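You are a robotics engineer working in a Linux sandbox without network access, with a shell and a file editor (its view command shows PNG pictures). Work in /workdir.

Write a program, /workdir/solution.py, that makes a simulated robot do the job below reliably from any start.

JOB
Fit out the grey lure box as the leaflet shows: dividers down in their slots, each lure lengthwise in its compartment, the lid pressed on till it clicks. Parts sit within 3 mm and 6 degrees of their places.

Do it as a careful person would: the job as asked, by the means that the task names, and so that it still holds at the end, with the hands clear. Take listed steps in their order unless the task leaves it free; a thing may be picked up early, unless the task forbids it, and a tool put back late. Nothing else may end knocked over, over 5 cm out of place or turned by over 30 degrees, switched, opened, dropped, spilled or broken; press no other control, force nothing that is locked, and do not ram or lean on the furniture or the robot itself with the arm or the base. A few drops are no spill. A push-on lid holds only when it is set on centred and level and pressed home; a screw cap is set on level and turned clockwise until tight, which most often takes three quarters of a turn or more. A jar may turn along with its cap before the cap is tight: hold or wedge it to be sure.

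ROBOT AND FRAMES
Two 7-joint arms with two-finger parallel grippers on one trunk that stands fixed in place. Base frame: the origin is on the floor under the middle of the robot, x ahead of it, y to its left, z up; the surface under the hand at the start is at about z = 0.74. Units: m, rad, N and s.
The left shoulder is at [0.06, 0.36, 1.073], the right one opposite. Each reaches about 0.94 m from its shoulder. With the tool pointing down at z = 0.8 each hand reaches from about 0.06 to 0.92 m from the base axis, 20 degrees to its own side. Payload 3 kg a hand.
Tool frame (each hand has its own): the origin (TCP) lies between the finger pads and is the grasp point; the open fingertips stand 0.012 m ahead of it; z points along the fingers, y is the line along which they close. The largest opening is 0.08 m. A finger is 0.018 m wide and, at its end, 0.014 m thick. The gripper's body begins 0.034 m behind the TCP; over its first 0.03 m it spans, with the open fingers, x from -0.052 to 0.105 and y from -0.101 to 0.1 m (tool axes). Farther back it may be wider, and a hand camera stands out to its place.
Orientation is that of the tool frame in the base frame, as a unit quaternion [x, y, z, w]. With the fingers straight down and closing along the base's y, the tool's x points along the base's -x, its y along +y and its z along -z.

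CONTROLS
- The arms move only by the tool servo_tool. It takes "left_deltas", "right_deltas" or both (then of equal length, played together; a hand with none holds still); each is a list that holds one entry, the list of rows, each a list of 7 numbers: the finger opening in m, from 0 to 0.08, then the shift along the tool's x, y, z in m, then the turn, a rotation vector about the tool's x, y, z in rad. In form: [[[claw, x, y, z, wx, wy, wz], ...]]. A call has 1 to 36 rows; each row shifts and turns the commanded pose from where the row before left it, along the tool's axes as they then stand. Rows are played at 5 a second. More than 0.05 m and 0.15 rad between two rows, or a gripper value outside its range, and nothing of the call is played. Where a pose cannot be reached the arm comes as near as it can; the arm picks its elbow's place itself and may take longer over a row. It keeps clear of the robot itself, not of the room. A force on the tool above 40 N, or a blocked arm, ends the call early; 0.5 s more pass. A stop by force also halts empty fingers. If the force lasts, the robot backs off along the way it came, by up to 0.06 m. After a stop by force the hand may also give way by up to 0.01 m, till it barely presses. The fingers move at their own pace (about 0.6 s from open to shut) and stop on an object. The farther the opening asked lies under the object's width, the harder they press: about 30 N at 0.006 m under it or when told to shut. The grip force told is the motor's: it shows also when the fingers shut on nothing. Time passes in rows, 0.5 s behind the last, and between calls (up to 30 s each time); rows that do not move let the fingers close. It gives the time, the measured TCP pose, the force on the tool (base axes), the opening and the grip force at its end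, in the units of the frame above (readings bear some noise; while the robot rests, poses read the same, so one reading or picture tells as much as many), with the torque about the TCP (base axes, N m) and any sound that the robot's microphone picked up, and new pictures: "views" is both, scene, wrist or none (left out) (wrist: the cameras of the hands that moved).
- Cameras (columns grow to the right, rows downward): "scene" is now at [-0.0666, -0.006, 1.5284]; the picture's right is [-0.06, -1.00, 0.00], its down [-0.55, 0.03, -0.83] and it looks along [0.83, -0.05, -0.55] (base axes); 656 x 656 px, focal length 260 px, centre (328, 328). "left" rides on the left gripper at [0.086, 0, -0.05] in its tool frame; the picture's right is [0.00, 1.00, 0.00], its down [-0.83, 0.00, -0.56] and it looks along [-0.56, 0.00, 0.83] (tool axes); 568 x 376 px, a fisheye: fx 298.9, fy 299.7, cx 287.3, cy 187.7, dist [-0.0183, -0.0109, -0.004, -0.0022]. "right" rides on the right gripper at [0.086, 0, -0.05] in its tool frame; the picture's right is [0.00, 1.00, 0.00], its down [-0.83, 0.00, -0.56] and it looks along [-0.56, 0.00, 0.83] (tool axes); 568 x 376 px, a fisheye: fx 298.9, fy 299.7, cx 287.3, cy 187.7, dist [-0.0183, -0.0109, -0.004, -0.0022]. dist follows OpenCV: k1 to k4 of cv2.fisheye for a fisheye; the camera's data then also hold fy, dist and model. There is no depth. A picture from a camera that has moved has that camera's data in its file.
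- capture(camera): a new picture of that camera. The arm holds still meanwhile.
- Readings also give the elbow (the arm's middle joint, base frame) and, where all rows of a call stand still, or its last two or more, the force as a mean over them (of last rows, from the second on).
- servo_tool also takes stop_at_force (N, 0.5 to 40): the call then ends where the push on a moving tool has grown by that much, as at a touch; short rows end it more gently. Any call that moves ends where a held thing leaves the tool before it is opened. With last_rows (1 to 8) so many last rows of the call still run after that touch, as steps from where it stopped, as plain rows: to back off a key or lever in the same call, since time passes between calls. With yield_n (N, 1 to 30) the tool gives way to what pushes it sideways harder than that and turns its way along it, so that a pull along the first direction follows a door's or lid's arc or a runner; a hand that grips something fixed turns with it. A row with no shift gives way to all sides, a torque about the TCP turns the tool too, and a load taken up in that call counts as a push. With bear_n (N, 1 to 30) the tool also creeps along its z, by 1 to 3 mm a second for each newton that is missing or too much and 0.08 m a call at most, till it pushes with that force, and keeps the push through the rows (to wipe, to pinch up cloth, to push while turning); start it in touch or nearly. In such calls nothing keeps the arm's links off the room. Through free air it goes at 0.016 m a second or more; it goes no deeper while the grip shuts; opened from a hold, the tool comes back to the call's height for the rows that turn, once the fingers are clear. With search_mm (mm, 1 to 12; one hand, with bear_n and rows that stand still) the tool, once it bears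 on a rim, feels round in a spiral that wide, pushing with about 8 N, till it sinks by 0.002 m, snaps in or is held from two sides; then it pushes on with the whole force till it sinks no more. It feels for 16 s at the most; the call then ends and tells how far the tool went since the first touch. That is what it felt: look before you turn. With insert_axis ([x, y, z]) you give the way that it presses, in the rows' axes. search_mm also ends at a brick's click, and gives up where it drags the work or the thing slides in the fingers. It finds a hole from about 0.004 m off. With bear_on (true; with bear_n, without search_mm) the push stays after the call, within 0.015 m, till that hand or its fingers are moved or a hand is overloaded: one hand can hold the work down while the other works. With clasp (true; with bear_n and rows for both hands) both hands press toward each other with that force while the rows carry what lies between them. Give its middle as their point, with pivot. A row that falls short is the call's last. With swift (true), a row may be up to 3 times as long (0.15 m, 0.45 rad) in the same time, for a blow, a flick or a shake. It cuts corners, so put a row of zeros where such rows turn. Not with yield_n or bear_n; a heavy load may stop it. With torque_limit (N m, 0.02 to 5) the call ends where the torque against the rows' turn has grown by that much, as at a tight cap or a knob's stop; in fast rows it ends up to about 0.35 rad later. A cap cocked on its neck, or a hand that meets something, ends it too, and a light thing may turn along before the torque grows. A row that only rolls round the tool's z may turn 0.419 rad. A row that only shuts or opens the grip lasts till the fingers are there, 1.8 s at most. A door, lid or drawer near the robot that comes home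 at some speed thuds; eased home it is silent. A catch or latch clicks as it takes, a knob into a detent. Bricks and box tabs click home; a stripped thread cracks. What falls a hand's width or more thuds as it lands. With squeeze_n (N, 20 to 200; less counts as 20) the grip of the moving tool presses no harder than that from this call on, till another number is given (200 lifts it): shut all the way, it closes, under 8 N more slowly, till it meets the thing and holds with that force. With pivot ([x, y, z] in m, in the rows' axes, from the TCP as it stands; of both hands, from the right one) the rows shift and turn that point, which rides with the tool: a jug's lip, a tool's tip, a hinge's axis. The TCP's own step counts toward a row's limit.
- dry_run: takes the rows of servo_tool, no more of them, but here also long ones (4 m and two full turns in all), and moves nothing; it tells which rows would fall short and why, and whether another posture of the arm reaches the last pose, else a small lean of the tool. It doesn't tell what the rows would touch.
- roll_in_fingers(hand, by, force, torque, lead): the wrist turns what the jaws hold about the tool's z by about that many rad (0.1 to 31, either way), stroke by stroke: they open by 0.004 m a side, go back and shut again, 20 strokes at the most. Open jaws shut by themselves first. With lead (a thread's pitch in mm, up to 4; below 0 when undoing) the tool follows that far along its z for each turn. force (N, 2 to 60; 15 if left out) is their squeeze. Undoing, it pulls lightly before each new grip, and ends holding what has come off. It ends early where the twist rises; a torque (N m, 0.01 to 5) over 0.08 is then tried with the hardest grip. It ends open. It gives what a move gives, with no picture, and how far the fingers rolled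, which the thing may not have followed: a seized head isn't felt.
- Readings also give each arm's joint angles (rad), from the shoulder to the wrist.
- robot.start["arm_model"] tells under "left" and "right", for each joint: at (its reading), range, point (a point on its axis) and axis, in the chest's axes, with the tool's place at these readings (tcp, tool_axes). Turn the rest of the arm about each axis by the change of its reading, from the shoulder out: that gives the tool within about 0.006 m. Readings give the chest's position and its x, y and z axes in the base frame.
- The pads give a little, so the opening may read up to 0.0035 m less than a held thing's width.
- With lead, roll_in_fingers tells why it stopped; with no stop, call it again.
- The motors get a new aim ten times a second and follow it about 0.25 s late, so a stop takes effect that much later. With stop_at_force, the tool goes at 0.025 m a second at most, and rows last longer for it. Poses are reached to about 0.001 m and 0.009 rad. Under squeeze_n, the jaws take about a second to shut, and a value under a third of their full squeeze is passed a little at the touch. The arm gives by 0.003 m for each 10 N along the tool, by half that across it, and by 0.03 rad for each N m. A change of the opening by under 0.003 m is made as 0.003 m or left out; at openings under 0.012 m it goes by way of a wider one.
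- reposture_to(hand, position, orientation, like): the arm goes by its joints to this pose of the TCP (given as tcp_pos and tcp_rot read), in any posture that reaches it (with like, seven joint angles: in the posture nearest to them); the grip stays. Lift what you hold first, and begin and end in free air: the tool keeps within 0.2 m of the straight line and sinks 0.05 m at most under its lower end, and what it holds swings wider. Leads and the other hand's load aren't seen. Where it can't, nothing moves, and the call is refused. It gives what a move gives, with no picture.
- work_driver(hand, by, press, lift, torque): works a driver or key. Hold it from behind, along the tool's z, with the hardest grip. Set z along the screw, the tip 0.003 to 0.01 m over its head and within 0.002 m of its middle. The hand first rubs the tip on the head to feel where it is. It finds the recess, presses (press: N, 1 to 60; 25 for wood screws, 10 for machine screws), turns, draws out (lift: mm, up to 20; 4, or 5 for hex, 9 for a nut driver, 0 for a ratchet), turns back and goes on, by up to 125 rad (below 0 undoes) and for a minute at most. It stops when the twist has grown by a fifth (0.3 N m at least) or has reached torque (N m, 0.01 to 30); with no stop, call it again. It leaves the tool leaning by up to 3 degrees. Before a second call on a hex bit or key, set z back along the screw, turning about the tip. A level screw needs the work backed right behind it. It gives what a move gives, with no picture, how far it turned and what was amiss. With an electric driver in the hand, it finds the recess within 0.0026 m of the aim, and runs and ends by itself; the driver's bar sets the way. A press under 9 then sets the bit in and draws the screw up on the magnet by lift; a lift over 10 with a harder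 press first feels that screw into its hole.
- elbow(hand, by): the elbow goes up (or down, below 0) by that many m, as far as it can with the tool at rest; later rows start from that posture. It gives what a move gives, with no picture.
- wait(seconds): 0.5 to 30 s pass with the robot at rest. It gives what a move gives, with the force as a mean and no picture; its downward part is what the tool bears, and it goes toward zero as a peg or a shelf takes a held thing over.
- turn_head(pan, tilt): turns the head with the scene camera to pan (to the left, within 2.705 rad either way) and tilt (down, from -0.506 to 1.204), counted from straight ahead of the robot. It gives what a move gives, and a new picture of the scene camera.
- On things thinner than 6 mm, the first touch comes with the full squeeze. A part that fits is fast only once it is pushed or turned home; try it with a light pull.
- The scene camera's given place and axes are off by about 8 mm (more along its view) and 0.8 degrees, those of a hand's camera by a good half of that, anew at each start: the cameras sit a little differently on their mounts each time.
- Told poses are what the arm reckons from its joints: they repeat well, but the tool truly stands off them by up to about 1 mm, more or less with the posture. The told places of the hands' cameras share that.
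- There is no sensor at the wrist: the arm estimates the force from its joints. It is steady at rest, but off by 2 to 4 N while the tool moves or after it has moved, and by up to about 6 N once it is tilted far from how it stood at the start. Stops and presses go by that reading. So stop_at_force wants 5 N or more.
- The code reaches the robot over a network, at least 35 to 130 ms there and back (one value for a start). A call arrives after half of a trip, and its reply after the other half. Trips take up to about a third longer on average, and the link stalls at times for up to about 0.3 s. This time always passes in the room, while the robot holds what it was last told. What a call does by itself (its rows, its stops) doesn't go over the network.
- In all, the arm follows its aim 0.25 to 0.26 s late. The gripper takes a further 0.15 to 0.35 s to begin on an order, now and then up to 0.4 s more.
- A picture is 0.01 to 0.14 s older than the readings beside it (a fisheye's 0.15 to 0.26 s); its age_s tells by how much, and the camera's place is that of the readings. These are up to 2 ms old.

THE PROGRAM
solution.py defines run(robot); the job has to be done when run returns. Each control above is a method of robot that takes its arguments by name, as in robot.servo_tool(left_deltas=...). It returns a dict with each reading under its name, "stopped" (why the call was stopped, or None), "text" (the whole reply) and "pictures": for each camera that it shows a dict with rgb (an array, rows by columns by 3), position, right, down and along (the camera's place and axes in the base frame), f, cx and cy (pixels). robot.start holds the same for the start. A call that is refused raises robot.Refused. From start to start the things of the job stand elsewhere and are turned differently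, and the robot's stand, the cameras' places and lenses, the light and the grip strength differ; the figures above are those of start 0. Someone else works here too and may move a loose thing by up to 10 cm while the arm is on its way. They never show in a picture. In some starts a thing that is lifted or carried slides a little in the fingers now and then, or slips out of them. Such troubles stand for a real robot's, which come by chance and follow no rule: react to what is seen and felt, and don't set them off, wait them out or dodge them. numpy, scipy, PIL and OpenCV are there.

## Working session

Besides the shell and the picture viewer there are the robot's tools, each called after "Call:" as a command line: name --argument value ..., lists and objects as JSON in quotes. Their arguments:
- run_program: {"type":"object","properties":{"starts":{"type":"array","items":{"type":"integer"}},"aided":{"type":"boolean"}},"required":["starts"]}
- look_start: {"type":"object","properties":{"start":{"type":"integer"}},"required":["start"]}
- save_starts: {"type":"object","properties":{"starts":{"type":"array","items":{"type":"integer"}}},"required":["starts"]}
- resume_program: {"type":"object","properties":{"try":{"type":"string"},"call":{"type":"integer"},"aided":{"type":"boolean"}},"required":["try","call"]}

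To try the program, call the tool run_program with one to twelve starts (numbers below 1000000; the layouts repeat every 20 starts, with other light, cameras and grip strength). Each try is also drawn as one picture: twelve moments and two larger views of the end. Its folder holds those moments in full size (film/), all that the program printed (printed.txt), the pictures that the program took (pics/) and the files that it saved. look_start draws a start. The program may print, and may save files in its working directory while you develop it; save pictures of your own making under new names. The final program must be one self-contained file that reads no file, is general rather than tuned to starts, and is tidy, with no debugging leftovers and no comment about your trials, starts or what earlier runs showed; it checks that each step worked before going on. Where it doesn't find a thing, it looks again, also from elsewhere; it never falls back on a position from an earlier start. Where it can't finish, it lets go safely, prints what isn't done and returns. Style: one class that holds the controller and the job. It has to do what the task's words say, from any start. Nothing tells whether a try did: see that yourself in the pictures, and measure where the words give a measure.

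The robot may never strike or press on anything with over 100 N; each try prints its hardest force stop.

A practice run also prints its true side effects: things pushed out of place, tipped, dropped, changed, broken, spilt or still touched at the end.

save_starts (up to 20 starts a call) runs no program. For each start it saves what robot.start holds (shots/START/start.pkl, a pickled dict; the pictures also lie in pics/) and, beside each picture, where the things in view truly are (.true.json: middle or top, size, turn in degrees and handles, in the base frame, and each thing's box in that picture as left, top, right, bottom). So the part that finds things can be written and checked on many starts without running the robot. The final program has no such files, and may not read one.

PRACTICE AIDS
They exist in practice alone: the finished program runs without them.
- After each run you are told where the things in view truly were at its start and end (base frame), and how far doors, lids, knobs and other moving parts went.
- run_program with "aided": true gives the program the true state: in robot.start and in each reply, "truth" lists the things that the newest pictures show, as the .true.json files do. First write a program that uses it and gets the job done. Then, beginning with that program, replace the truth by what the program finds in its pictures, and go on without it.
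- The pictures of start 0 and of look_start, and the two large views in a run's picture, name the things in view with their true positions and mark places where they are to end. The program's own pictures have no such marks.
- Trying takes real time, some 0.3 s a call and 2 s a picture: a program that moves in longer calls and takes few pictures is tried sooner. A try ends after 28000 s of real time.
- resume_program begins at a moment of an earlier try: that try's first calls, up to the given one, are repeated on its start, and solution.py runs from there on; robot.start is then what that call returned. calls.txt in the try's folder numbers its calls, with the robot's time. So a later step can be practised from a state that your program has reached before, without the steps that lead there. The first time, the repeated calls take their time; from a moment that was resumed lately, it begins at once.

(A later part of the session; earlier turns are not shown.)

```bash
cd /workdir && ls && wc -l src/*.py && cat dev.sh && cat x9.py && cat src/[a-z]_*.py | diff - final_v1.py
```

```text
cal.pkl
cam.py
dev.sh
devbase.py
devfoot.py
dl.sh
e1.py
e10.py
e11.py
e12.py
e13.py
e14.py
e15.py
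e16.py
e17.py
e18.py
e19.py
e2.py
e20.py
e21.py
e22.py
e3.py
e4.py
e5.py
e6.py
e7.py
e8.py
e9.py
ed.py
final_v1.py
ks.pkl
meas.py
mk.sh
off.py
p1.py
p2.py
p3.py
p4.py
p5.py
p6.py
pics
runs
shots
show.py
solution.py
src
src_ctx4
src_ctx7
src_ctx8
src_ctx9
start0
stats.py
sum.py
t1.py
t10.py
t11.py
t12.py
t13.py
t14.py
t15.py
t16.py
t17.py
t18.py
t19.py
t2.py
t20.py
t21.py
t22.py
t23.py
t24.py
t25.py
t26.py
t27.py
t28.py
t29.py
t3.py
t30.py
t31.py
t32.py
t33.py
t34.py
t34.txt
t35.py
t36.py
t37.py
t38.py
t39.py
t4.py
t40.py
t41.py
t42.py
t43.py
t44.py
t45.py
t46.py
t47.py
t48.py
t49.py
t5.py
t50.py
t51.py
t52.py
t53.py
t54.py
t55.py
t56.py
t57.py
t6.py
t7.py
t8.py
t9.py
tab.py
tidy1.py
v
x1.py
x2.py
x3.py
x4.py
x5.py
x6.py
x7.py
x8.py
x9.py
  117 src/a_head.py
  100 src/b_geo.py
  108 src/c_move.py
  467 src/d_pic.py
   88 src/e_find.py
  273 src/f_hand.py
  171 src/f_stray.py
  240 src/g_job.py
 1564 total
#!/bin/bash
cd /workdir; cat src/[a-z]_*.py devfoot.py $1 > solution.py; python3 -c "import ast;ast.parse(open('solution.py').read())"

class Fresh:
    def __init__(s,robot):
        s._r=robot; P={h:robot.capture(camera=h)['pictures'][h] for h in ('left','right')}
        s.start=dict(robot.wait(seconds=0.5)); s.start['pictures']=P
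    def __getattr__(s,k): return getattr(s._r,k)
def run(robot):
    j=LureBoxJob(Fresh(robot)); j.persist(j.survey); j.filled=set(j.SLOTS)
    pose=j.find('blue'); part=j.parts['blue']; top=pose[2]+part.size[2]/2+j.FINGERTIP
    over=np.r_[pose[:2],j.CLEAR,0,0,0]; j.opening[j.hand]=0; j.go(j.at_height(j.CLEAR+0.02,over)); j.go(over)
    j.lower(top-6*MM,5,3*MM); j.move(j.pose()-[0,0,1.2*MM,0,0,0]); z=j.pose()[2]
    for k in range(7):
        r=j.move(j.at_height(z,j.pose()-[0.005,0,0,0,0,0]),3*MM,stop_at_force=15); v=j.look()
        t=[t for t in v.truth if 'blue' in t['name']]
        _p('STEP',j.pose()[:3]*1000,bool(r),j.reading[j.hand+'_force'],t and (t[0]['centre'],t[0]['foot_top_z']))
    j.rise(j.CLEAR+0.02); j.withdraw()
894,895c894
<                 self.pull_back(name, pose)
<                 raise RuntimeError(f"the {name} lay too near the leaflet")
---
>                 raise RuntimeError(f"the {name} lies too near the leaflet")
1070,1082d1068
< 
<     def pull_back(self, name, pose):
<         """Slides a part away from the leaflet under the fingertips, which don't fit behind it."""
<         part = self.parts[name]
<         body = self.place(pose, part.points)
<         ways = self.grid(np.arange(-120, 0, 5), np.arange(-60, 61, 20), [0]) * MM
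<         ways = [way for way in self.place(self.board, ways) - self.board[:3]
<                 if self.clears_leaflet(self.grasp_pose(part, pose + np.r_[way, 0]), 10 * MM)]
<         way = min(ways, key=lambda way: self.blocked(name, np.linspace(body, body + way, 6))
<                   + np.linalg.norm(way))
<         top = pose[2] + part.size[2] / 2 + self.FINGERTIP
<         self.stroke(pose[:3], way, top - 6 * MM, top + 8 * MM)
<         self.seen[name] = pose + np.r_[way, 0]
```

```bash
cd /workdir && cat src/f_hand.py src/f_stray.py
```

```text
    # ------------------------------------------------------------------ handling parts

    def grasp_pose(self, part, pose):
        """The hand's pose that grips a part across its length."""
        return np.r_[self.place(pose, part.grip), self.easy_yaw(pose[3]), 0, 0]

    def pick_up(self, name, pose):
        """Steers the hand over a part and grips it; gives the part's pose as it was last seen."""
        part = self.parts[name]
        self.opening[self.hand] = part.opening
        grasp = self.grasp_pose(part, pose)
        for _ in range(4):
            if not self.clears_leaflet(grasp):
                self.pull_back(name, pose)
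                raise RuntimeError(f"the {name} lay too near the leaflet")
            self.go(self.at_height(max(grasp[2] + 0.05, self.CLEAR), grasp))
            view = self.look()
            fit, share = self.fit_part(view, part, pose)
            if share > 0.3 and self.contrast(view, part, fit, 4) > 0.25:
                pose = fit
            elif np.linalg.norm((pose - self.unconfirmed)[:2]) > 10 * MM:
                # A part that is found there again has not gone: it lies propped up, seen end on.
                self.unconfirmed = pose
                raise RuntimeError(f"the {name} does not show where it was last seen")
            grasp = self.grasp_pose(part, pose)
            off = np.abs(grasp - view.pose)
            if np.hypot(*off[:2]) < 3 * MM and off[3] < 3 * DEG:
                break
        else:
            raise RuntimeError(f"the hand does not get over the {name}")
        if name == "divider":
            self.move(grasp, 15 * MM, stop_at_force=8)
        else:
            self.touch_down(grasp, 1 * MM)
        if self.pose()[2] > grasp[2] + part.higher:
            raise RuntimeError(f"the fingers met something on their way to the {name}")
        pose[2] += (self.pose()[2] - grasp[2]) * (name != "divider")
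        self.unconfirmed = np.zeros(4)
        self.set_fingers(0)
        self.taken_from[self.hand] = self.pose()
        if not part.gaps[0] < self.gap() < part.gaps[1]:
            raise RuntimeError(f"the fingers missed the {name}")
        return pose

    def seat_in_hand(self, view, part, expected, slides=(0,)):
        """Fits a held part, which may have slid so far along the fingers' x.

        Its seat is its middle in the tool frame and its yaw against the hand's.
        """
        fits = []
        for slide in slides:
            guess = self.from_tool(view.pose, expected[:3] + [slide, 0, 0])
            pose, share = self.fit_part(view, part, np.r_[guess, view.pose[3] + expected[3]])
            fits.append((share + self.contrast(view, part, pose, 4) - 6 * abs(slide), pose))
        pose = max(fits, key=lambda fit: fit[0])[1]
        return np.r_[self.to_tool(view.pose, pose[:3]), expected[3]]

    def carry(self, name, goal):
        """Moves a held part; if it gets lost, it is next looked for under the hand."""
        stop = self.move(goal)
        if not self.holding():
            self.seen[name] = np.r_[self.pose()[:2], self.seen[name][2:]]
            raise RuntimeError(f"the {name} left the fingers")
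        if stop:
            raise RuntimeError(stop)

    def release(self):
        self.set_fingers(self.gap() + 12 * MM)

    def withdraw(self):
        """Sets whatever a hand holds down where it was taken, and parks both hands."""
        for hand in (self.OTHER[self.hand], self.hand):
            self.hand = hand
            if self.holding() and hand in self.taken_from:
                place = self.taken_from[hand]
                if np.linalg.norm((self.pose() - place)[:3]) > 5 * MM:
                    height = max(self.pose()[2], place[2] + 0.05)
                    for pose in (self.pose(), place, place):
                        self.move(self.at_height(height, pose))
                    self.lower(place[2], 8)
                self.release()
            self.park()

    def way_to_compartment(self, name, yaw):
        """Poses to carry a lure through so that it passes over no other lure's compartment."""
        x, y = np.array(self.LURES[name][1]) * MM
        near, far, end = -0.09, 0.11, (self.BOX[1] + self.parts[name].size[0]) / 2 + 0.01

        def over(*spot):
            place = self.place(self.box, [*spot, 0])
            return self.within_reach(np.r_[place[:2], self.CLEAR, yaw, 0, 0])

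        def cost(way):
            spots = self.local(self.box, np.array([self.pose(), *way])[:, :3])
            points = np.linspace(spots[:-1], spots[1:], 30)
            over_box = self.covers(np.zeros(4), self.BOX + [0.02, 2 * end - 0.01 - self.BOX[1], 0],
                                   points).mean(0)
            at_edge = (points[..., 0] < near + 0.02).mean(0)
            lengths = np.linalg.norm(np.diff(spots, axis=0), axis=1)
            return lengths @ (1 + 50 * over_box + 3 * at_edge) + 0.01 * len(way)

        entry = over(far, y) if x > 0 else over(near, y) if y == 0 else over(x, np.sign(y) * end)
        corners = [over(side, way * end) for side in (near, far) for way in (1, -1)]
        ways = [[entry]] + [[one, entry] for one in corners]
        ways += [[one, other, entry] for one in corners for other in corners]
        return [*min(ways, key=cost), over(x, y)]

    # ------------------------------------------------------------------ pushing lures about

    def stroke(self, start, way, lowest, highest, turn=0.0, lean=0.0, opening=0.0):
        """Presses the fingertips on a thing and slides it, unless they touch above a height.

        Gives the hand's height at the touch, or None if they reach the lowest without one.
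        """
        over = np.r_[start[:2], self.CLEAR, self.box[3] - turn / 2, lean, 0]
        over[:2] -= (self.axes(over) @ [0, 0, self.FINGERTIP])[:2]
        self.opening[self.hand] = opening
        self.go(self.at_height(self.CLEAR + 0.02, over))
        touched = self.move(over, 15 * MM, stop_at_force=8) or self.lower(lowest, 5, 3 * MM)
        height = self.pose()[2]
        if touched and height < highest:
            self.move(self.pose() - [0, 0, 1.2 * MM, 0, 0, 0])
            self.move(self.pose() + np.r_[way, turn, 0, 0], 3 * MM, stop_at_force=15)
        self.rise(self.CLEAR + 0.02)
        return height if touched else None

    def drag(self, name, pose, goal):
        """Slides a lure in the box to a pose.

        Gives how much higher than a lure on its side it felt, or None if it lay not there.
        """
        way = (goal - pose)[:3] * [1, 1, 0]
        start = pose[:3] + way * min(0.5, 5 * MM / max(np.linalg.norm(way), 1e-6))
        turn = self.wrap(goal[3] - pose[3], np.pi)
        end = self.place(np.r_[goal[:2], start[2], turn], start - pose[:3])
        top = goal[2] + self.parts[name].size[2] / 2 + self.FINGERTIP
        height = self.stroke(start, end - start, top - 6 * MM, top + 8 * MM, turn)
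        if height is not None and height >= top + 8 * MM:
            self.sweep(name)
            return None
        return height and height - top

    def roll_over(self, name, side):
        """Slides an upright lure from its place to one wall, and tips it towards the other.

        Level fingertips would only slide it, so they lean and bear on one edge of its back. For a
        longer stroke they straddle the guides of an empty slot.
        """
        goal, y = self.goal_of(name), self.LURES[name][1][1]
        along = min((y - slot for _, slot in self.SLOTS if abs(y - slot) < 20), key=abs, default=0)
        spots = np.array([[0, 2, 0], [0, -8, 0], [along, -10.5, 0], [along, 10, -5]])
        middle, wall, start, end = self.place(goal, spots * [MM, side * MM, MM])
        top = goal[2] + self.parts[name].size[2] / 2 + self.FINGERTIP
        self.stroke(middle, wall - middle, top, top + 8 * MM)
        self.stroke(start, end - start, top, top + 10 * MM, lean=15 * DEG * side, opening=10 * MM)

    def sweep(self, name):
        """Pushes in from both ends of a compartment whatever stands out over the rim."""
        goal = self.at_height(self.box[2] + 2.5 * MM, self.goal_of(name))
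        for end in (-1, 1):
            contact = self.place(goal, [end * (self.parts[name].size[0] / 2 + 0.05), 0, 0])
            way = self.place(goal, [-end * 0.062, 0, 0]) - goal[:3]
            self.push(contact, way, 3 * MM)

    def push_pose(self, contact, way, opening):
        """Where a push begins: with the sides of both fingers, or with the back of shut ones."""
        ahead = way / np.linalg.norm(way)
        heading = np.arctan2(way[1], way[0])
        backs = opening == 0 and abs(ahead[1]) > abs(ahead[0])
        yaw = self.easy_yaw(heading + backs * np.pi / 2)
        return np.r_[contact - ahead * (13 + 6 * backs) * MM + [0, 0, self.FINGERTIP], yaw, 0, 0]

    def push(self, contact, way, opening):
        """Pushes along a level way a thing that the fingertips will touch at a point."""
        ahead = np.r_[way / np.linalg.norm(way), 0, 0, 0]
        start = self.push_pose(contact, way, opening)
        self.opening[self.hand] = opening
        for height in (self.CLEAR + 0.02, self.CLEAR):
            self.go(self.at_height(height, start))
        if self.lower(start[2], 6, 15 * MM):
            raise RuntimeError("the fingers met something before a push")
        self.move(self.pose() + ahead * (np.linalg.norm(way) + 4 * MM), 5 * MM, stop_at_force=15)
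        self.go(self.pose() - ahead * 3 * MM)
        self.rise(self.CLEAR + 0.02)

    def clears_leaflet(self, pose, margin=0.0):
        """Tells whether the gripper keeps off the leaflet, which leans back behind the board."""
        body = self.from_tool(pose, self.grid([-0.052, 0.105], [-0.101, 0.101], [0]))
        return self.local(self.board, body)[:, 0].max() < self.BOARD[0] / 2 + 0.04 - margin

    def pull_back(self, name, pose):
        """Slides a part away from the leaflet under the fingertips, which don't fit behind it."""
        part = self.parts[name]
        body = self.place(pose, part.points)
        ways = self.grid(np.arange(-120, 0, 5), np.arange(-60, 61, 20), [0]) * MM
        ways = [way for way in self.place(self.board, ways) - self.board[:3]
                if self.clears_leaflet(self.grasp_pose(part, pose + np.r_[way, 0]), 10 * MM)]
        way = min(ways, key=lambda way: self.blocked(name, np.linspace(body, body + way, 6))
                  + np.linalg.norm(way))
        top = pose[2] + part.size[2] / 2 + self.FINGERTIP
        self.stroke(pose[:3], way, top - 6 * MM, top + 8 * MM)
        self.seen[name] = pose + np.r_[way, 0]

    def blocked(self, name, points, margin=0.0, fixtures=True):
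        """Counts the points that lie over another loose part, or over the box or the rack."""
        sizes = {other: part.size for other, part in self.parts.items()}
        if not self.on_lid(self.seen[name]):
            sizes["lid"] = self.LID
        things = [(pose, sizes[other]) for other, pose in self.seen.items()
                  if other not in (name, "divider")]
        if fixtures:
            things += [(self.box, self.BOX)] + [(pose, self.RACK_PLACE) for pose in self.rack]
        return sum(self.covers(pose, size, points, margin).sum() for pose, size in things)

    def has_room(self, name, pose, margin=0.0):
        """Tells whether a hand could grip a lure in that pose and take it to its compartment."""
        part = self.parts[name]
        grasp = self.grasp_pose(part, pose)
        tips, shanks = (
            self.from_tool(grasp, self.grid([-0.01, 0, 0.01], np.linspace(-half, half, 9), [0]))
            for half in part.opening / 2 + np.array([15, 27]) * MM)
        stretch = min(self.stretch(hand, grasp, self.goal_of(name)) for hand in self.SIDE)
        return (stretch < self.FULL_REACH - margin and self.clears_leaflet(grasp, margin)
                and not self.covers(self.box, self.BOX, shanks, margin).any()
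                and not self.blocked(name, tips, margin))

    def freeing_pushes(self, name, pose):
        """Pushes that bring a lure to where there is room for the hand, each with its cost."""
        part = self.parts[name]
        body = self.place(pose, part.points[::7] * 0.8)
        for ahead in np.array([[0, 1, 0], [0, -1, 0], [1, 0, 0], [-1, 0, 0]]):
            opening = part.size[0] / 4 * abs(ahead[1])
            contact = -ahead * part.size / 2 + [0, 0, 2 * MM - part.middle]
            heading = self.place(pose, ahead) - pose[:3]
            start = self.push_pose(self.place(pose, contact), heading, opening)
            span = np.linspace(-1, 1, 7) * (opening / 2 + 0.018)
            fingers = self.from_tool(start, self.grid([-0.011, 0, 0.011], span, [0]))
            if self.blocked(name, fingers) or not self.clears_leaflet(start):
                continue
            for length in np.arange(8, 140, 3) * MM:
                way = heading * length
                if (not self.covers(self.board, self.BOARD, pose[:3] + way, -0.015)
                        or self.blocked(name, body + way) > self.blocked(name, body)):
                    break
                for margin in (10 * MM, 4 * MM):
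                    if self.has_room(name, pose + np.r_[way, 0], margin):
                        # A lure that is pushed by its end swings round: it goes in short pushes.
                        share = min(1, 0.04 / length) if ahead[0] else 1
                        yield (length * (1 + 2 * abs(ahead[0])) - 2 * margin,
                               self.place(pose, contact), way * share, opening)
                        break

    def make_room(self, name, pose):
        """Pushes a lure clear, or else the box a little away from it; tells whether it could."""
        self.use(pose)
        cost, *push = min(self.freeing_pushes(name, pose), key=lambda push: push[0],
                          default=[np.inf])
        beyond = self.local(self.box, pose[:3])[:2]
        clearance = np.abs(beyond) - self.BOX[:2] / 2
        if cost > 0.1 and clearance.max() < 45 * MM:
            outward = np.eye(3)[clearance.argmax()] * np.sign(beyond[clearance.argmax()])
            length = min(50 * MM - clearance.max(), 30 * MM)
            way = self.box[:3] - self.place(self.box, outward * length)
            if np.linalg.norm(self.box[:3] + way - self.box_home[:3]) < 35 * MM:
                wall = self.place(self.box, outward * self.BOX / 2 - [0, 0, 10 * MM])
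                self.push(wall, way, 0.08)
                self.find_box()
                return True
        if push:
            self.push(*push)
            self.seen[name] = pose + np.r_[push[1], 0]
        return bool(push)

    # ------------------------------------------------------------------ a divider that has fallen
    # It is first laid flat in a free place. From there one hand takes it by its edges and holds it
    # up, and the other takes it by its faces as it would from the rack.

    def find_stray(self):
        """The pose and size of a fallen divider; None if none shows or it stands in the rack."""
        spot = self.at_height(self.board[2], self.seen["divider"])
        aside = 0.08 * np.sign(self.box[1] - self.BOX[1] / 2 - spot[1])
        for aside, height, back in ((aside, 0.24, 0.06), (0, 0.14, 0.02), (0, 0.14, 0.02)):
            self.use(spot)
            view = self.look_at(spot + [0, aside, 0, 0], height, back, 12 * DEG)
            self.note_parts(view, spot, 0.15)
            if self.is_racked_again(view):
                return None
            stray = self.stray_divider(view)
            if stray is not None:
                spot = self.seen["divider"] = stray[0]
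        return stray

    def is_racked_again(self, view):
        """Tells whether a divider stands in a place of the rack that was thought empty."""
        for pose in self.loose_parts(view, "divider"):
            now, before = (any(self.covers(place, [0.04, width], pose[:3]) for place in places)
                           for places, width in ((self.rack, 0.008), (self.racked, 0.04)))
            if now and not before:
                self.racked.insert(0, pose)
                return True
        return False

    def catches_fixtures(self, span):
        """Tells whether fingers that close over these points meet a wall or an upright divider."""
        walls = [(np.r_[self.place(self.box, [x, y, 0]), self.box[3]], size)
                 for side in (1, -1) for x, y, size in (
                     (side * self.RIM_X, 0, [3 * MM, self.BOX[1]]),
                     (side * self.RIB_X, 0, [3 * MM, self.BOX[1]]),
                     (0, side * self.RIM_Y, [self.BOX[0], 3 * MM]))]
        upright = [(pose, self.DIVIDER) for pose in self.upright_dividers()]
        return any(self.covers(pose, size, span).any() for pose, size in walls + upright)

    def edge_grip(self, pose, size):
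        """The least hindered grip on a fallen divider: its hindrance, its pose and its width."""
        corners = self.place(pose, self.corners(np.r_[size, 0]))
        grips = []
        for rank, yaw in enumerate(np.add.outer([pose[3], self.box[3]], [np.pi / 2, 0]).ravel()):
            middle = np.r_[pose[:2], self.board[2] + self.FINGERTIP, self.easy_yaw(yaw), 0, 0]
            breadth, width = np.ptp(self.to_tool(middle, corners)[:, :2], axis=0)
            span = self.grid(np.linspace(-0.01, 0.01, 9),
                             np.linspace(-1, 1, 41) * (width / 2 + 0.022), [0])
            for aside in np.linspace(-1, 1, 11) * (breadth / 2 + 4 * MM):
                grip = np.r_[self.from_tool(middle, [aside, 0, 0]), middle[3:]]
                points = self.from_tool(grip, span)
                parts = self.blocked("divider", points, fixtures=False)
                hindrance = parts + abs(aside) / MM + rank
                grips.append((np.inf if self.catches_fixtures(points) else hindrance, grip, width))
        return min(grips, key=lambda grip: grip[0])

    def shift_stray(self, pose, size):
        """Slides a fallen divider under the shut fingertips to where it can be gripped."""
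        lengths = np.outer([15, 25, 35], [1, -1]).ravel() * MM
        ways = self.grid([0], lengths, [0])
        if not self.covers(self.box, self.BOX, pose[:3]):
            ways = np.r_[ways, self.grid(lengths, [0], [0])]
        ways = [way for way in self.place(self.box, ways) - self.box[:3]
                if not self.catches_fixtures(np.linspace(pose[:3], pose[:3] + way, 20))
                and self.edge_grip(pose + np.r_[way * 0.8, 0], size)[0] < np.inf]
        if not ways:
            raise RuntimeError("there is no room to grip the fallen divider")
        way = min(ways, key=np.linalg.norm)
        self.stroke(pose[:3] + way / 3, way, self.board[2] + self.FINGERTIP, np.inf)

    def free_place(self, start):
        """A place on the board where a hand can lay a divider down and grip it from any side."""
        span = np.linspace(-0.042, 0.042, 7)
        room = self.grid(span, span, [0])
        spots = self.grid(np.arange(-0.1, 0.04, 0.01), np.arange(-0.33, 0.34, 0.01), [0])
        places = [place for place in self.place(self.board, spots)
                  if not self.blocked("divider", place + room)]
        if not places:
            raise RuntimeError("there is no free place for the fallen divider")
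        return min(places, key=lambda place: 0.3 * np.linalg.norm(place[:2] - start[:2])
                   + min(self.stretch(hand, start, place) for hand in self.SIDE))

    def close_on_stray(self, pose, width):
        """Grips a fallen divider; fingers that close on the rack under it try again higher up."""
        on_rack = any(self.covers(place, self.RACK_PLACE, pose[:3], 0.02) for place in self.rack)
        widest = self.DIVIDER[0] if on_rack else width
        for level in (0, self.RACK_BASE, self.RACK_PLACE[2])[:1 + 2 * on_rack]:
            if level:
                self.set_fingers(width + 12 * MM)
                self.rise(self.board[2] + level + self.FINGERTIP + MM)
            self.set_fingers(0)
            self.taken_from[self.hand] = self.pose()
            if self.holding() and self.gap() < widest + 3 * MM:
                return
        raise RuntimeError("the fingers missed the fallen divider")

    def take_stray(self, pose, size):
        """Takes a fallen divider one step on; once it is held upright, gives its foot's depth."""
        if self.OTHER[self.hand] not in self.calibrated:
            self.change_to(self.OTHER[self.hand])
            return None
        place = self.free_place(pose)
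        self.use(pose, place)
        hindrance, grip, width = self.edge_grip(pose, size)
        if hindrance == np.inf:
            self.shift_stray(pose, size)
            return None
        self.opening[self.hand] = width + 12 * MM
        self.go(self.at_height(self.CLEAR + 0.02, grip))
        self.touch_down(grip, 0.5 * MM, self.RACK_PLACE[2])
        self.close_on_stray(pose, width)
        flat = (np.abs(size - self.DIVIDER[[0, 2]]).max() < 2.5 * MM
                and self.pose()[2] < grip[2] + 2 * MM)
        square = (np.allclose(grip[:2], pose[:2])
                  and abs(self.wrap(grip[3] - pose[3] - np.pi / 2)) < DEG)
        self.carry("divider", self.at_height(self.CLEAR + 0.025))
        if flat and square:
            self.hand_over()
            return self.feel_depth()
        # Turned so far, a divider whose foot pointed the wrong way is next gripped the right way.
        yaw = -135 * DEG * self.SIDE[self.hand]
        down = np.r_[place[:2], self.board[2] + self.FINGERTIP + 2 * MM, yaw, 0, 0]
        self.carry("divider", self.at_height(self.pose()[2], down))
        self.move(down, 15 * MM, stop_at_force=5)
        self.release()
        self.seen["divider"] = np.r_[place, 0]
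        self.rise(self.pose()[2] + 8 * MM)
        self.go(np.r_[self.from_tool(self.pose(), [0, 0.02, 0]), self.pose()[3:]])
        self.rise(self.CLEAR + 0.02)
        return None

    def hand_over(self):
        """Passes a divider, held by its edges with its foot to the camera, to the other hand."""
        giver, taker, side = self.hand, self.OTHER[self.hand], self.SIDE[self.hand]
        part = self.parts["divider"]
        offer = np.r_[self.place(self.box, [0, 0.1 * side, 0.12]), -90 * DEG * side, -75 * DEG, 0]
        self.carry("divider", np.r_[self.pose()[:2], offer[2:4], 0, 0])
        self.carry("divider", offer)
        middle = self.from_tool(self.pose(), [0, 0, self.FINGERTIP - 1 * MM])
        take = np.r_[middle, 0, 0, 37 * DEG * side]
        take[:3] = self.from_tool(take, [0, 0, -part.grip[2]])
        ahead = np.r_[self.from_tool(take, [0, 0, -0.06]), take[3:]]
        self.hand = taker
        self.opening[taker] = 26 * MM
        self.go(ahead - [0, 0.1 * side, 0, 0, 0, 0])
        for _ in range(2):
            self.go(ahead)
        if self.move(take, 10 * MM, stop_at_force=8):
            raise RuntimeError("the hands met in passing the divider")
        self.set_fingers(0)
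        if not part.gaps[0] < self.gap() < part.gaps[1]:
            self.set_fingers(26 * MM)
            self.go(ahead)
            raise RuntimeError("the fingers missed the divider in the other hand")
        self.taken_from[taker] = self.grasp_pose(part, self.rack[0])
        self.hand = giver
        self.release()
        self.go(np.r_[self.from_tool(offer, [0, 0, -0.08]), offer[3:]])
        self.go(np.r_[offer[0], offer[1] + 0.2 * side, offer[2] + 0.05, offer[3], 0, 0])
        self.park()
        self.hand = taker
        self.carry("divider", np.r_[take[:3], 0, 0, 0])

    def feel_depth(self):
        """Touches the held divider down on a wall of the box; gives how far ahead its foot lies."""
        wall = self.place(self.box, [-self.RIB_X, 0.07 * self.SIDE[self.hand], 0])
        self.carry("divider", np.r_[wall[:2], self.RIM + 0.04, self.box[3], 0, 0])
        if not self.lower(self.RIM + 15 * MM, 5, 1.5 * MM):
            raise RuntimeError("the divider's foot did not touch the box")
        return self.pose()[2] - self.RIM
```

```bash
cd /workdir && cat src/g_job.py src/a_head.py src/c_move.py src/e_find.py
```

```text
    # ------------------------------------------------------------------ the steps of the job
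    # Each step tells whether it has seen its work done; if not, it is called again.

    def survey(self):
        """Moves both hands out of the way and finds the box, the board and the parts."""
        for hand in ("right", "left"):
            self.hand = hand
            self.park()
        view = self.find_box()
        self.box_home = self.box
        self.board = self.spot_board(view)
        self.rack = sorted(self.loose_parts(view, "divider"),
                           key=lambda pose: np.linalg.norm((pose - self.box)[:2]))
        self.racked = list(self.rack)
        self.note_parts(view, self.board, 0.5)
        return True

    def divider_is_down(self, slot):
        """Looks whether a divider stands in a slot, no higher than it should."""
        self.use(self.slot_pose(slot))
        view = self.look_into_box(self.slot_pose(slot) + [0, 0.045 * self.SIDE[self.hand], 0, 0])
        goal = self.slot_pose(slot)
        pose, share = self.fit_part(view, self.parts["divider"], goal, (0, 0, 10 * MM, 0))
        if share > 0.3 and -7 * MM < pose[2] - goal[2] < 3 * MM:
            self.filled.add(slot)
            self.divider_out = False
        return slot in self.filled

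    def set_divider(self, slot):
        """Takes a divider, steers its foot over a slot and feels it down."""
        if self.divider_out and self.divider_is_down(slot):
            return True
        stray = self.find_stray() if self.divider_out else None
        depth = self.take_from_rack(slot) if stray is None else self.take_stray(*stray)
        if depth is None:
            return False
        height = self.RIM + depth + 10 * MM
        self.carry("divider", self.at_height(max(height, self.pose()[2])))
        self.carry("divider", np.r_[self.slot_pose(slot)[:2], height, self.box[3], 0, 0])
        for nudge in self.grid([0, 1, -1], [0, 0.8, -0.8], [0]) * MM:
            self.steer_divider(slot, nudge, depth, height - 4 * MM, 8 * MM if stray else 2.5 * MM)
            seat = self.box[2] - self.BOX_DEPTH + depth
            self.lower(seat - 5 * MM, 6)
            if seat + 2.5 * MM < self.pose()[2] < seat + self.BOX_DEPTH - 6 * MM:
                self.lower(seat - 5 * MM, 15, 2 * MM)
            if self.pose()[2] < seat + 2.5 * MM:
                self.release()
                self.seen["divider"] = self.slot_pose(slot)
                self.rise()
                return self.divider_is_down(slot)
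            self.carry("divider", self.at_height(height))
        raise RuntimeError("the divider does not enter its slot")

    def take_from_rack(self, slot):
        """Grips the divider nearest to the box; gives how far its foot lies ahead of the TCP."""
        if self.racked:
            self.seen["divider"] = self.racked[0]
        self.divider_out = True
        divider = self.find("divider")
        self.racked = [pose for pose in self.racked
                       if not self.covers(pose, self.RACK_PLACE, divider[:3])]
        self.use(divider, self.slot_pose(slot))
        divider = self.pick_up("divider", divider)
        return self.pose()[2] - divider[2] + self.DIVIDER[2] / 2

    def steer_divider(self, slot, nudge, depth, height, leeway):
        """Brings the held divider's foot over a slot by what the hand's camera shows of both."""
        for _ in range(3):
            view = self.look()
            self.see_box(view)
            foot = self.divider_foot(view, depth)
            if abs(foot[0]) > leeway:
                raise RuntimeError("the divider slid in the fingers")
            way = (self.slot_pose(slot)[:3] + nudge - self.from_tool(view.pose, foot))[:2]
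            self.carry("divider", np.r_[view.pose[:2] + way, height, self.box[3], 0, 0])
            if np.linalg.norm(way) < 1 * MM:
                return

    def look_for_packed(self, name):
        """Looks into a lure's compartment; gives the picture and the lure's pose or None."""
        self.use(self.goal_of(name))
        view = self.look_into_box(self.goal_of(name))
        return view, self.packed_lure(view, name)

    def is_packed(self, name):
        """Looks for a lure in its compartment; unless it shows, sweeps it in and feels for it."""
        if self.look_for_packed(name)[1] is not None:
            return True
        self.sweep(name)
        goal = self.goal_of(name)
        return self.look_for_packed(name)[1] is not None or self.drag(name, goal, goal) is not None

    def pack_lure(self, name):
        """Takes a lure to its compartment and lets it fall from the rim: no grip fits inside."""
        part = self.parts[name]
        if self.over_box(name) and self.is_packed(name):
            return True
        lure = self.find(name)
        self.use(lure, self.goal_of(name))
        if not self.has_room(name, lure) and self.make_room(name, lure):
            return False
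        lure = self.pick_up(name, lure)
        view = self.look()
        way = 1 if np.cos(lure[3] - view.pose[3]) < 0 else -1
        gripped = np.r_[self.to_tool(view.pose, lure[:3]), np.pi * (way > 0)]
        before = self.seat_in_hand(view, part, gripped)
        self.carry(name, self.at_height(max(self.CLEAR, view.pose[2] + 0.03)))
        for pose in self.way_to_compartment(name, self.box[3] + way * np.pi / 2):
            self.carry(name, np.r_[self.from_tool(pose, [-gripped[0], 0, 0]), pose[3:]])
        view = self.look()
        if not self.shows_dividers(view):
            self.see_box(view)
        now = self.seat_in_hand(view, part, before, np.arange(-36, 37, 12) * MM)
        held = (gripped + now - before)[:3] * [1, 0, 1]
        drop = np.r_[self.place(self.goal_of(name), [-part.lead, 0, 0])[:2],
                     self.box[2] + self.FINGERTIP + 2.5 * MM,
                     self.box[3] + way * np.pi / 2, way * 6 * DEG, 0]
        drop[:2] -= (self.axes(drop) @ held)[:2]
        self.move(drop, 5 * MM, stop_at_force=6)
        self.release()
        self.seen[name] = self.goal_of(name)
        self.rise(self.CLEAR + 0.02)
        return self.is_packed(name)

    def centre_lure(self, name):
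        """Slides a packed lure to its place, and rolls it over unless it feels flat on its side."""
        view, lure = self.look_for_packed(name)
        goal = self.goal_of(name)
        if lure is None:
            lure = goal
        elif (name in self.felt_flat and np.linalg.norm((goal - lure)[:2]) < 1.3 * MM
              and abs(self.wrap(goal[3] - lure[3], np.pi)) < 3 * DEG):
            return True
        self.felt_flat.discard(name)
        higher = self.drag(name, lure, goal)
        if higher is not None and higher > self.ROLLED:
            self.roll_over(name, -1 if self.is_belly_up(view, name, lure) else 1)
        elif higher is not None:
            self.felt_flat.add(name)
        return False

    def close_lid(self):
        """Sets the lid on centred and level, and presses it till it clicks."""
        self.lid_out = True
        handle = self.find("lid")
        beside = self.place(self.box, [0, 0.25, self.parts["lid"].middle - self.BOX[2]])
        self.use(handle, self.box, beside)
        handle = self.pick_up("lid", handle)
        if not self.clicked:
            turn = np.pi / 2 * np.sign(self.pose()[3] - self.box[3])
            if handle[2] > beside[2] + 6 * MM:
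                self.lay_lid_flat(np.r_[beside, self.box[3] + turn])
                return False
            self.set_lid_on(handle, turn)
        for force in (25, 35):
            self.lower(self.pose()[2] - 20 * MM, force, 2 * MM)
            if self.clicked:
                self.release()
                return True
        raise RuntimeError("the lid does not click")

    def lay_lid_flat(self, place):
        """Lays the held lid on the board: one that has leant on the box hangs askew in the hand."""
        over = np.r_[place[:2], self.CLEAR + 0.06, place[3], 0, 0]
        self.carry("lid", self.at_height(over[2]))
        self.carry("lid", over)
        self.lower(place[2] + self.parts["lid"].grip[2], 6, 15 * MM)
        self.release()
        self.seen["lid"] = place
        self.rise(over[2])

    def set_lid_on(self, handle, turn):
        """Carries the held lid over the box and lowers it till its skirt is round the rim."""
        part = self.parts["lid"]
        view = self.look()
        held = self.seat_in_hand(view, part, np.r_[self.to_tool(view.pose, handle[:3]), 0])
        over = np.r_[self.box[:2], self.CLEAR + 0.035, self.box[3] + turn, 0, 0]
        self.carry("lid", self.at_height(over[2]))
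        self.carry("lid", np.r_[self.from_tool(over, [0.045, 0, 0]), over[3:]])
        view = self.look()
        self.see_box(view)
        if np.linalg.norm((self.seat_in_hand(view, part, held) - held)[:3]) > 1.5 * MM:
            raise RuntimeError("the lid slid in the fingers")
        shut = self.box[2] + part.middle - self.LID_SKIRT + held[2]
        over = np.r_[self.box[:2], shut + 20 * MM, self.box[3] + turn, 0, 0]
        over[:2] -= (self.axes(over) @ held[:3])[:2]
        for _ in range(2):
            self.carry("lid", over)
        self.lower(shut - 8 * MM, 6, 3 * MM)
        if self.pose()[2] > shut + 5 * MM:
            raise RuntimeError("the lid does not go over the box's rim")

    # ------------------------------------------------------------------ the job

    def persist(self, step, *arguments):
        """Repeats a step till it is done. After a trouble it lets go and finds the box anew."""
        for _ in range(self.TRIES):
            try:
                if self.troubled:
                    self.withdraw()
                    view = self.find_box()
                    if self.board is not None:
                        self.note_parts(view, self.board, 0.5)
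                    self.troubled = False
                if step(*arguments):
                    return True
            except self.troubles as trouble:
                print("Trouble:", trouble)
                self.troubled = True
        return False

    def work_through(self, stage):
        """Does a stage's steps, then once more those that failed; gives the names of those left."""
        for _ in range(2):
            stage = {title: step for title, step in stage.items() if not self.persist(*step)}
        return list(stage)

    def run(self):
        """Works through the leaflet's stages in order; one that lacks a part ends the job."""
        centring = {f"centring the {name} lure": (self.centre_lure, name) for name in self.LURES}
        stages = [
            {"finding the box": (self.survey,)},
            {f"divider {number}": (self.set_divider, slot)
             for number, slot in enumerate(self.SLOTS, 1)},
            {f"the {name} lure": (self.pack_lure, name) for name in self.LURES},
            centring,
            {"the lid": (self.close_lid,)},
        ]
        undone = []
        for stage in stages:
            undone += self.work_through(stage) if set(undone) <= set(centring) else stage
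        try:
            self.withdraw()
        except self.troubles as trouble:
            undone.append(f"taking the hand clear ({trouble})")
        print("Not done: " + ", ".join(undone) if undone else "The box is fitted out.")


def run(robot):
    LureBoxJob(robot).run()
"""Fits out the grey lure box as its leaflet shows: dividers, then lures, then the lid.

Lengths are in m and angles in rad. The pose of a hand is (x, y, z, yaw, pitch, roll), with all
angles zero for fingers that point down and close along y. The pose of a thing is (x, y, z, yaw).
"""
from types import SimpleNamespace

import cv2
import numpy as np
from scipy.ndimage import gaussian_filter1d
from scipy.optimize import least_squares
from scipy.spatial.transform import Rotation

MM = 0.001
DEG = np.pi / 180


class LureBoxJob:
    """Controls both arms and does the job."""

    TRIES = 8

    # The robot.
    SIDE = {"left": 1, "right": -1}
    OTHER = {"left": "right", "right": "left"}
    SHOULDERS = {"left": np.array([0.06, 0.36, 1.073]), "right": np.array([0.06, -0.36, 1.073])}
    ARM, ARM_OFFSET, WRIST = 0.695, 0.088, 0.207
    EASY_REACH, FULL_REACH = 0.74, 0.79
    FINGERTIP = 12 * MM
    FINGERS_DOWN = np.diag([-1.0, 1.0, -1.0])

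    # The table, the packing board on it and the box. The box's pose is the middle of its rim.
    TABLE = 0.74
    BOARD = np.array([300, 750, 14]) * MM
    BOX = np.array([135, 216, 34]) * MM
    BOX_DEPTH = 30 * MM
    RIM = TABLE + BOARD[2] + BOX[2]
    CLEAR = RIM + 27 * MM
    RIM_X, RIB_X, RIM_Y = 66.5 * MM, 22.2 * MM, 107 * MM
    DIVIDER = np.array([40, 3, 29]) * MM
    DIVIDER_CORNER = 16.8 * MM
    RACK_PLACE = np.array([50, 42, 13]) * MM
    RACK_BASE = 3 * MM
    LID = np.array([222, 141, 11.3]) * MM
    LID_SKIRT = 7 * MM
    HANDLE = np.array([75, 13.3, 14]) * MM

    # The leaflet's plan, in mm from the middle of the box. All lures head to the box's -y.
    SLOTS = [(44.5, 0), (0, 0), (-44.5, 35.3), (-44.5, -35.3)]
    LURES = {
        "purple": ("pencil", (0, -53)),
        "blue": ("minnow", (44.5, -53)),
        "black": ("crankbait", (-44.5, -70.7)),
        "green": ("minnow", (44.5, 53)),
        "pink": ("popper", (0, 53)),
        "red": ("crankbait", (-44.5, 70.7)),
        "yellow": ("crankbait", (-44.5, 0)),
    }

    # Lures on their side, in mm: the height, where to grip, how far tailward of its place to let
    # go (a falling lure runs on headward), and the half widths from tail to head.
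    SHAPES = {
        "minnow": (16, 10, 4, {-42.5: 2, -34: 4.3, -24: 6.7, -14: 8.6, -4: 9.8, 6: 10.4, 16: 10.5,
                               26: 9.6, 34: 7.6, 39: 5, 43.5: 2}),
        "popper": (19, 10, 4, {-43.5: 1.5, -33.5: 4.8, -23.5: 7.3, -13.5: 9.1, -3.5: 10.2,
                               6.5: 10.5, 16.5: 10.4, 31.5: 10.1, 44.5: 10}),
        "pencil": (17, 5, 3, {-44: 2.5, -38: 5.5, -30: 8, -18: 9.2, 2: 9.4, 17: 8.6, 30: 6.9,
                              40: 4.3, 46.5: 1.5}),
        "crankbait": (18, 6, 1, {-27: 1.5, -19: 5.5, -9: 9.3, 1: 11.5, 8: 12, 16: 10.8, 22: 8,
                                 26.5: 3.5}),
    }
    ROLLED = 1.5 * MM
    CRANKBAIT_EYE = np.array([21.5, 2.5, 6]) * MM

    # Paints: hue and its spread in degrees, the least and the full saturation.
    PAINTS = {
        "green": (117, 35, 0.10, 0.50),
        "blue": (221, 20, 0.12, 0.60),
        "purple": (266, 20, 0.10, 0.55),
        "pink": (333, 19, 0.10, 0.45),
        "red": (1, 11, 0.20, 0.70),
        "yellow": (48, 11, 0.28, 0.68),
        "orange": (23, 10, 0.55, 0.80),
        "eye": (50, 14, 0.12, 0.30),
    }

    # How far a fit may stray from its guess in x, y, z and yaw.
    LEVEL_FIT = (15 * MM, 15 * MM, 0, 20 * DEG)
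    FREE_FIT = (15 * MM, 15 * MM, 15 * MM, 20 * DEG)

    def __init__(self, robot):
        self.robot = robot
        self.troubles = (RuntimeError, ValueError, LookupError, robot.Refused)
        self.reading = robot.start
        self.hand = "left"
        self.opening = {hand: 0.08 for hand in self.SIDE}
        self.mount = {hand: self.told_mount(hand) for hand in self.SIDE}
        self.balance = {}
        self.calibrated = set()
        self.parts = {name: self.lure_model(name) for name in self.LURES}
        self.parts["divider"] = self.divider_model()
        self.parts["lid"] = self.handle_model()
        self.box = None
        self.board = None
        self.rack = []
        self.racked = []
        self.seen = {}
        self.taken_from = {}
        self.box_home = None
        self.filled = set()
        self.felt_flat = set()
        self.unconfirmed = np.zeros(4)
        self.divider_out = False
        self.lid_out = False
        self.clicked = False
        self.troubled = False

    # ------------------------------------------------------------------ moving

    def pose(self, hand=None):
        """The pose of a hand, by default the working one, in the newest reading."""
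        hand = hand or self.hand
        axes = Rotation.from_quat(self.reading[hand + "_tcp_rot"]).as_matrix() @ self.FINGERS_DOWN
        return np.r_[self.reading[hand + "_tcp_pos"], Rotation.from_matrix(axes).as_euler("ZYX")]

    def gap(self):
        return self.reading[self.hand + "_finger_gap"]

    def holding(self):
        return self.opening[self.hand] == 0 and self.gap() > 0.8 * MM

    def stretch(self, hand, *spots):
        """How far the farthest of these spots lies from a shoulder, seen from above."""
        return max(np.linalg.norm(spot[:2] - self.SHOULDERS[hand][:2]) for spot in spots)

    def within_reach(self, pose):
        """The pose, drawn level towards the shoulder if the arm would else be at full stretch."""
        way = self.from_tool(pose, [0, 0, -self.WRIST]) - self.SHOULDERS[self.hand]
        reach = np.sqrt(self.ARM ** 2 - way[2] ** 2) + self.ARM_OFFSET
        return pose - np.r_[way[:2] * max(1 - reach / np.linalg.norm(way[:2]), 0), np.zeros(4)]

    def easy_yaw(self, yaw):
        """Of a yaw and its opposite, the one that the working wrist turns to more easily."""
        middle = -30 * DEG * self.SIDE[self.hand]
        return middle + self.wrap(yaw - middle, np.pi)

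    def play(self, steps, **options):
        """Plays steps of the working hand and a still one; gives why it stopped, or None."""
        rows = [[self.opening[self.hand], *map(float, step)] for step in [*steps, np.zeros(6)]]
        for first in range(0, len(rows), 36):
            deltas = {self.hand + "_deltas": [rows[first:first + 36]]}
            self.reading = self.robot.servo_tool(**deltas, **options)
            self.clicked |= self.lid_out and "snap" in self.reading["text"]
            if self.reading["stopped"]:
                break
        return self.reading["stopped"]

    def move(self, goal, step=0.04, **options):
        """Moves straight to a pose; gives why it did not get there, or None."""
        way = goal - self.pose()
        count = int(max(np.linalg.norm(way[:3]) / step, np.abs(way[3:]).sum() / 0.14)) + 1
        poses = np.linspace(self.pose(), goal, count + 1)
        turns = Rotation.from_matrix([self.axes(pose) for pose in poses])
        shifts = [self.to_tool(start, end[:3]) for start, end in zip(poses, poses[1:])]
        stop = self.play(np.c_[shifts, (turns[:-1].inv() * turns[1:]).as_rotvec()], **options)
        miss = np.abs(goal - self.pose())
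        if not stop and (miss[:3].max() > 10 * MM or miss[3:].max() > 4 * DEG):
            return "the arm fell short"
        return stop

    def go(self, goal):
        """Moves through free air, where any stop is a trouble."""
        stop = self.move(goal)
        if stop:
            raise RuntimeError(stop)

    def at_height(self, height, pose=None):
        """A pose, by default the working hand's, at another height."""
        pose = self.pose() if pose is None else pose
        return np.r_[pose[:2], height, pose[3:]]

    def rise(self, height=CLEAR):
        if self.pose()[2] < height - 2 * MM:
            self.go(self.at_height(height))

    def lower(self, height, force, step=4 * MM):
        """Sinks to a height or till the force grows by so much; tells whether it met something."""
        return bool(self.move(self.at_height(height), step, stop_at_force=force))

    def touch_down(self, goal, clearance, doubt=0.0):
        """Sinks to about a pose till the fingertips touch, and eases off so that they can close."""
        if not self.move(self.at_height(goal[2] + doubt + 3 * MM, goal), 15 * MM, stop_at_force=8):
            self.lower(goal[2] - 8 * MM, 6, 1.5 * MM)
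        self.go(self.at_height(self.pose()[2] + clearance))

    def set_fingers(self, opening):
        self.opening[self.hand] = float(min(opening, 0.08))
        self.play([])

    def park(self):
        """Takes the empty working hand up and to its own side, in the arm's first posture."""
        place = [0.4, 0.5 * self.SIDE[self.hand], 1.02]
        stop = self.move(self.at_height(max(self.pose()[2], self.CLEAR + 0.08)))
        self.opening[self.hand] = 0.08
        stop = stop or self.move(np.r_[place, 0, 0, 0])
        posture, first = (list(reading[self.hand + "_joint angles"])
                          for reading in (self.reading, self.robot.start))
        if stop or abs(posture[2] - first[2]) > 0.8:
            self.reading = self.robot.reposture_to(hand=self.hand, position=place,
                                                   orientation=[0, 1, 0, 0], like=first)
            self.go(np.r_[place, 0, 0, 0])

    def change_to(self, hand):
        """Makes a hand the working one, with the other parked and its own camera calibrated."""
        if hand != self.hand:
            self.park()
            self.hand = hand
        if hand not in self.calibrated:
            self.find_box()

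    def use(self, *spots):
        """Changes hands if the working one barely reaches these spots and the other does better."""
        if self.stretch(self.hand, *spots) > self.EASY_REACH:
            self.change_to(min(self.SIDE, key=lambda hand: self.stretch(hand, *spots)))

    # ------------------------------------------------------------------ looking for things

    def look_at(self, spot, height, back, pitch=0.0):
        """Takes a picture from so high over a spot and so far towards the robot."""
        pose = np.array([0, 0, 0, 0, pitch, 0])
        pose[:3] = spot[:3] + [-back, 0, height] - self.from_tool(pose, self.mount[self.hand][:3])
        self.go(self.within_reach(pose))
        return self.look()

    def look_into_box(self, spot):
        """Looks steeply down at a spot in the box, and notes where the box is."""
        view = self.look_at(self.at_height(self.RIM, spot), 0.12, 0.03, 12 * DEG)
        self.see_box(view)
        return view

    def see_box(self, view):
        """Notes where a picture shows the box, which must be near its last place."""
        box = self.fit_box(view, self.at_height(self.RIM, self.box))
        if box is None:
            raise RuntimeError("the box is not where it was last seen")
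        self.box = box

    def find_box(self):
        """Finds the box from high up; gives that picture. On first use it calibrates the camera."""
        self.opening[self.hand] = 0.08
        spots = [] if self.box is None else [self.box[:2]]
        for spot in spots + [(0.48, 0.05), (0.58, -0.1), (0.58, 0.2), (0.4, -0.15), (0.4, 0.25)]:
            view = self.look_at(np.r_[spot, self.RIM], 0.29, 0.15)
            fresh = self.hand not in self.balance
            if fresh:
                self.place_camera(view)
                view = self.look()
            box = self.spot_box(view)
            if box is not None:
                break
        else:
            raise RuntimeError("the box is not in sight")
        self.box = box
        if self.hand not in self.calibrated:
            views = [self.look_at(box, 0.15, 0.07, 12 * DEG),
                     self.look_at(box, 0.13, 0.14, -12 * DEG),
                     self.look_at(box, 0.29, 0.14)]
            self.refine_camera(views, box)
            self.calibrated.add(self.hand)
            view = views[-1]
            self.see_box(view)
        return view

    def note_parts(self, view, spot, radius):
        """Notes where a picture shows the lid and the loose lures, so far round a spot."""
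        for name in ["lid", *self.LURES]:
            for pose in self.loose_parts(view, name)[:1]:
                if (np.linalg.norm((pose - spot)[:2]) < radius
                        and self.shows_whole(view, self.parts[name], pose)):
                    self.seen[name] = pose

    def look_closely(self, name):
        """Looks steeply down at where a loose part was last seen; gives its pose or None."""
        aside = 0.06 if name == "divider" else 0
        for _ in range(3):
            spot = self.seen[name]
            self.use(spot)
            view = self.look_at(spot + [0, aside * self.SIDE[self.hand], 0, 0], 0.17, 0.06, 8 * DEG)
            self.note_parts(view, spot, 0.18)
            found = self.loose_parts(view, name)
            if not found:
                return None
            self.seen[name] = min(found, key=lambda pose: np.linalg.norm((pose - spot)[:2]))
            if np.linalg.norm((self.seen[name] - spot)[:2]) < 0.05:
                return self.seen[name]
        return None

    def find(self, name):
        """Looks for a loose part where it was last seen, then from higher up all over the board.

        A part that is nowhere on the board is next looked for at the box.
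        """
        if name in self.seen and self.look_closely(name) is not None:
            return self.seen[name]
        for spot in self.place(self.board, self.grid([0, 0.1], [0, -0.22, 0.22], [0])):
            self.use(spot)
            for pose in self.loose_parts(self.look_at(spot, 0.28, 0.12), name)[:2]:
                self.seen[name] = pose
                if self.look_closely(name) is not None:
                    return self.seen[name]
        self.seen[name] = self.box.copy()
        raise RuntimeError(f"no loose {name} is in sight")
```

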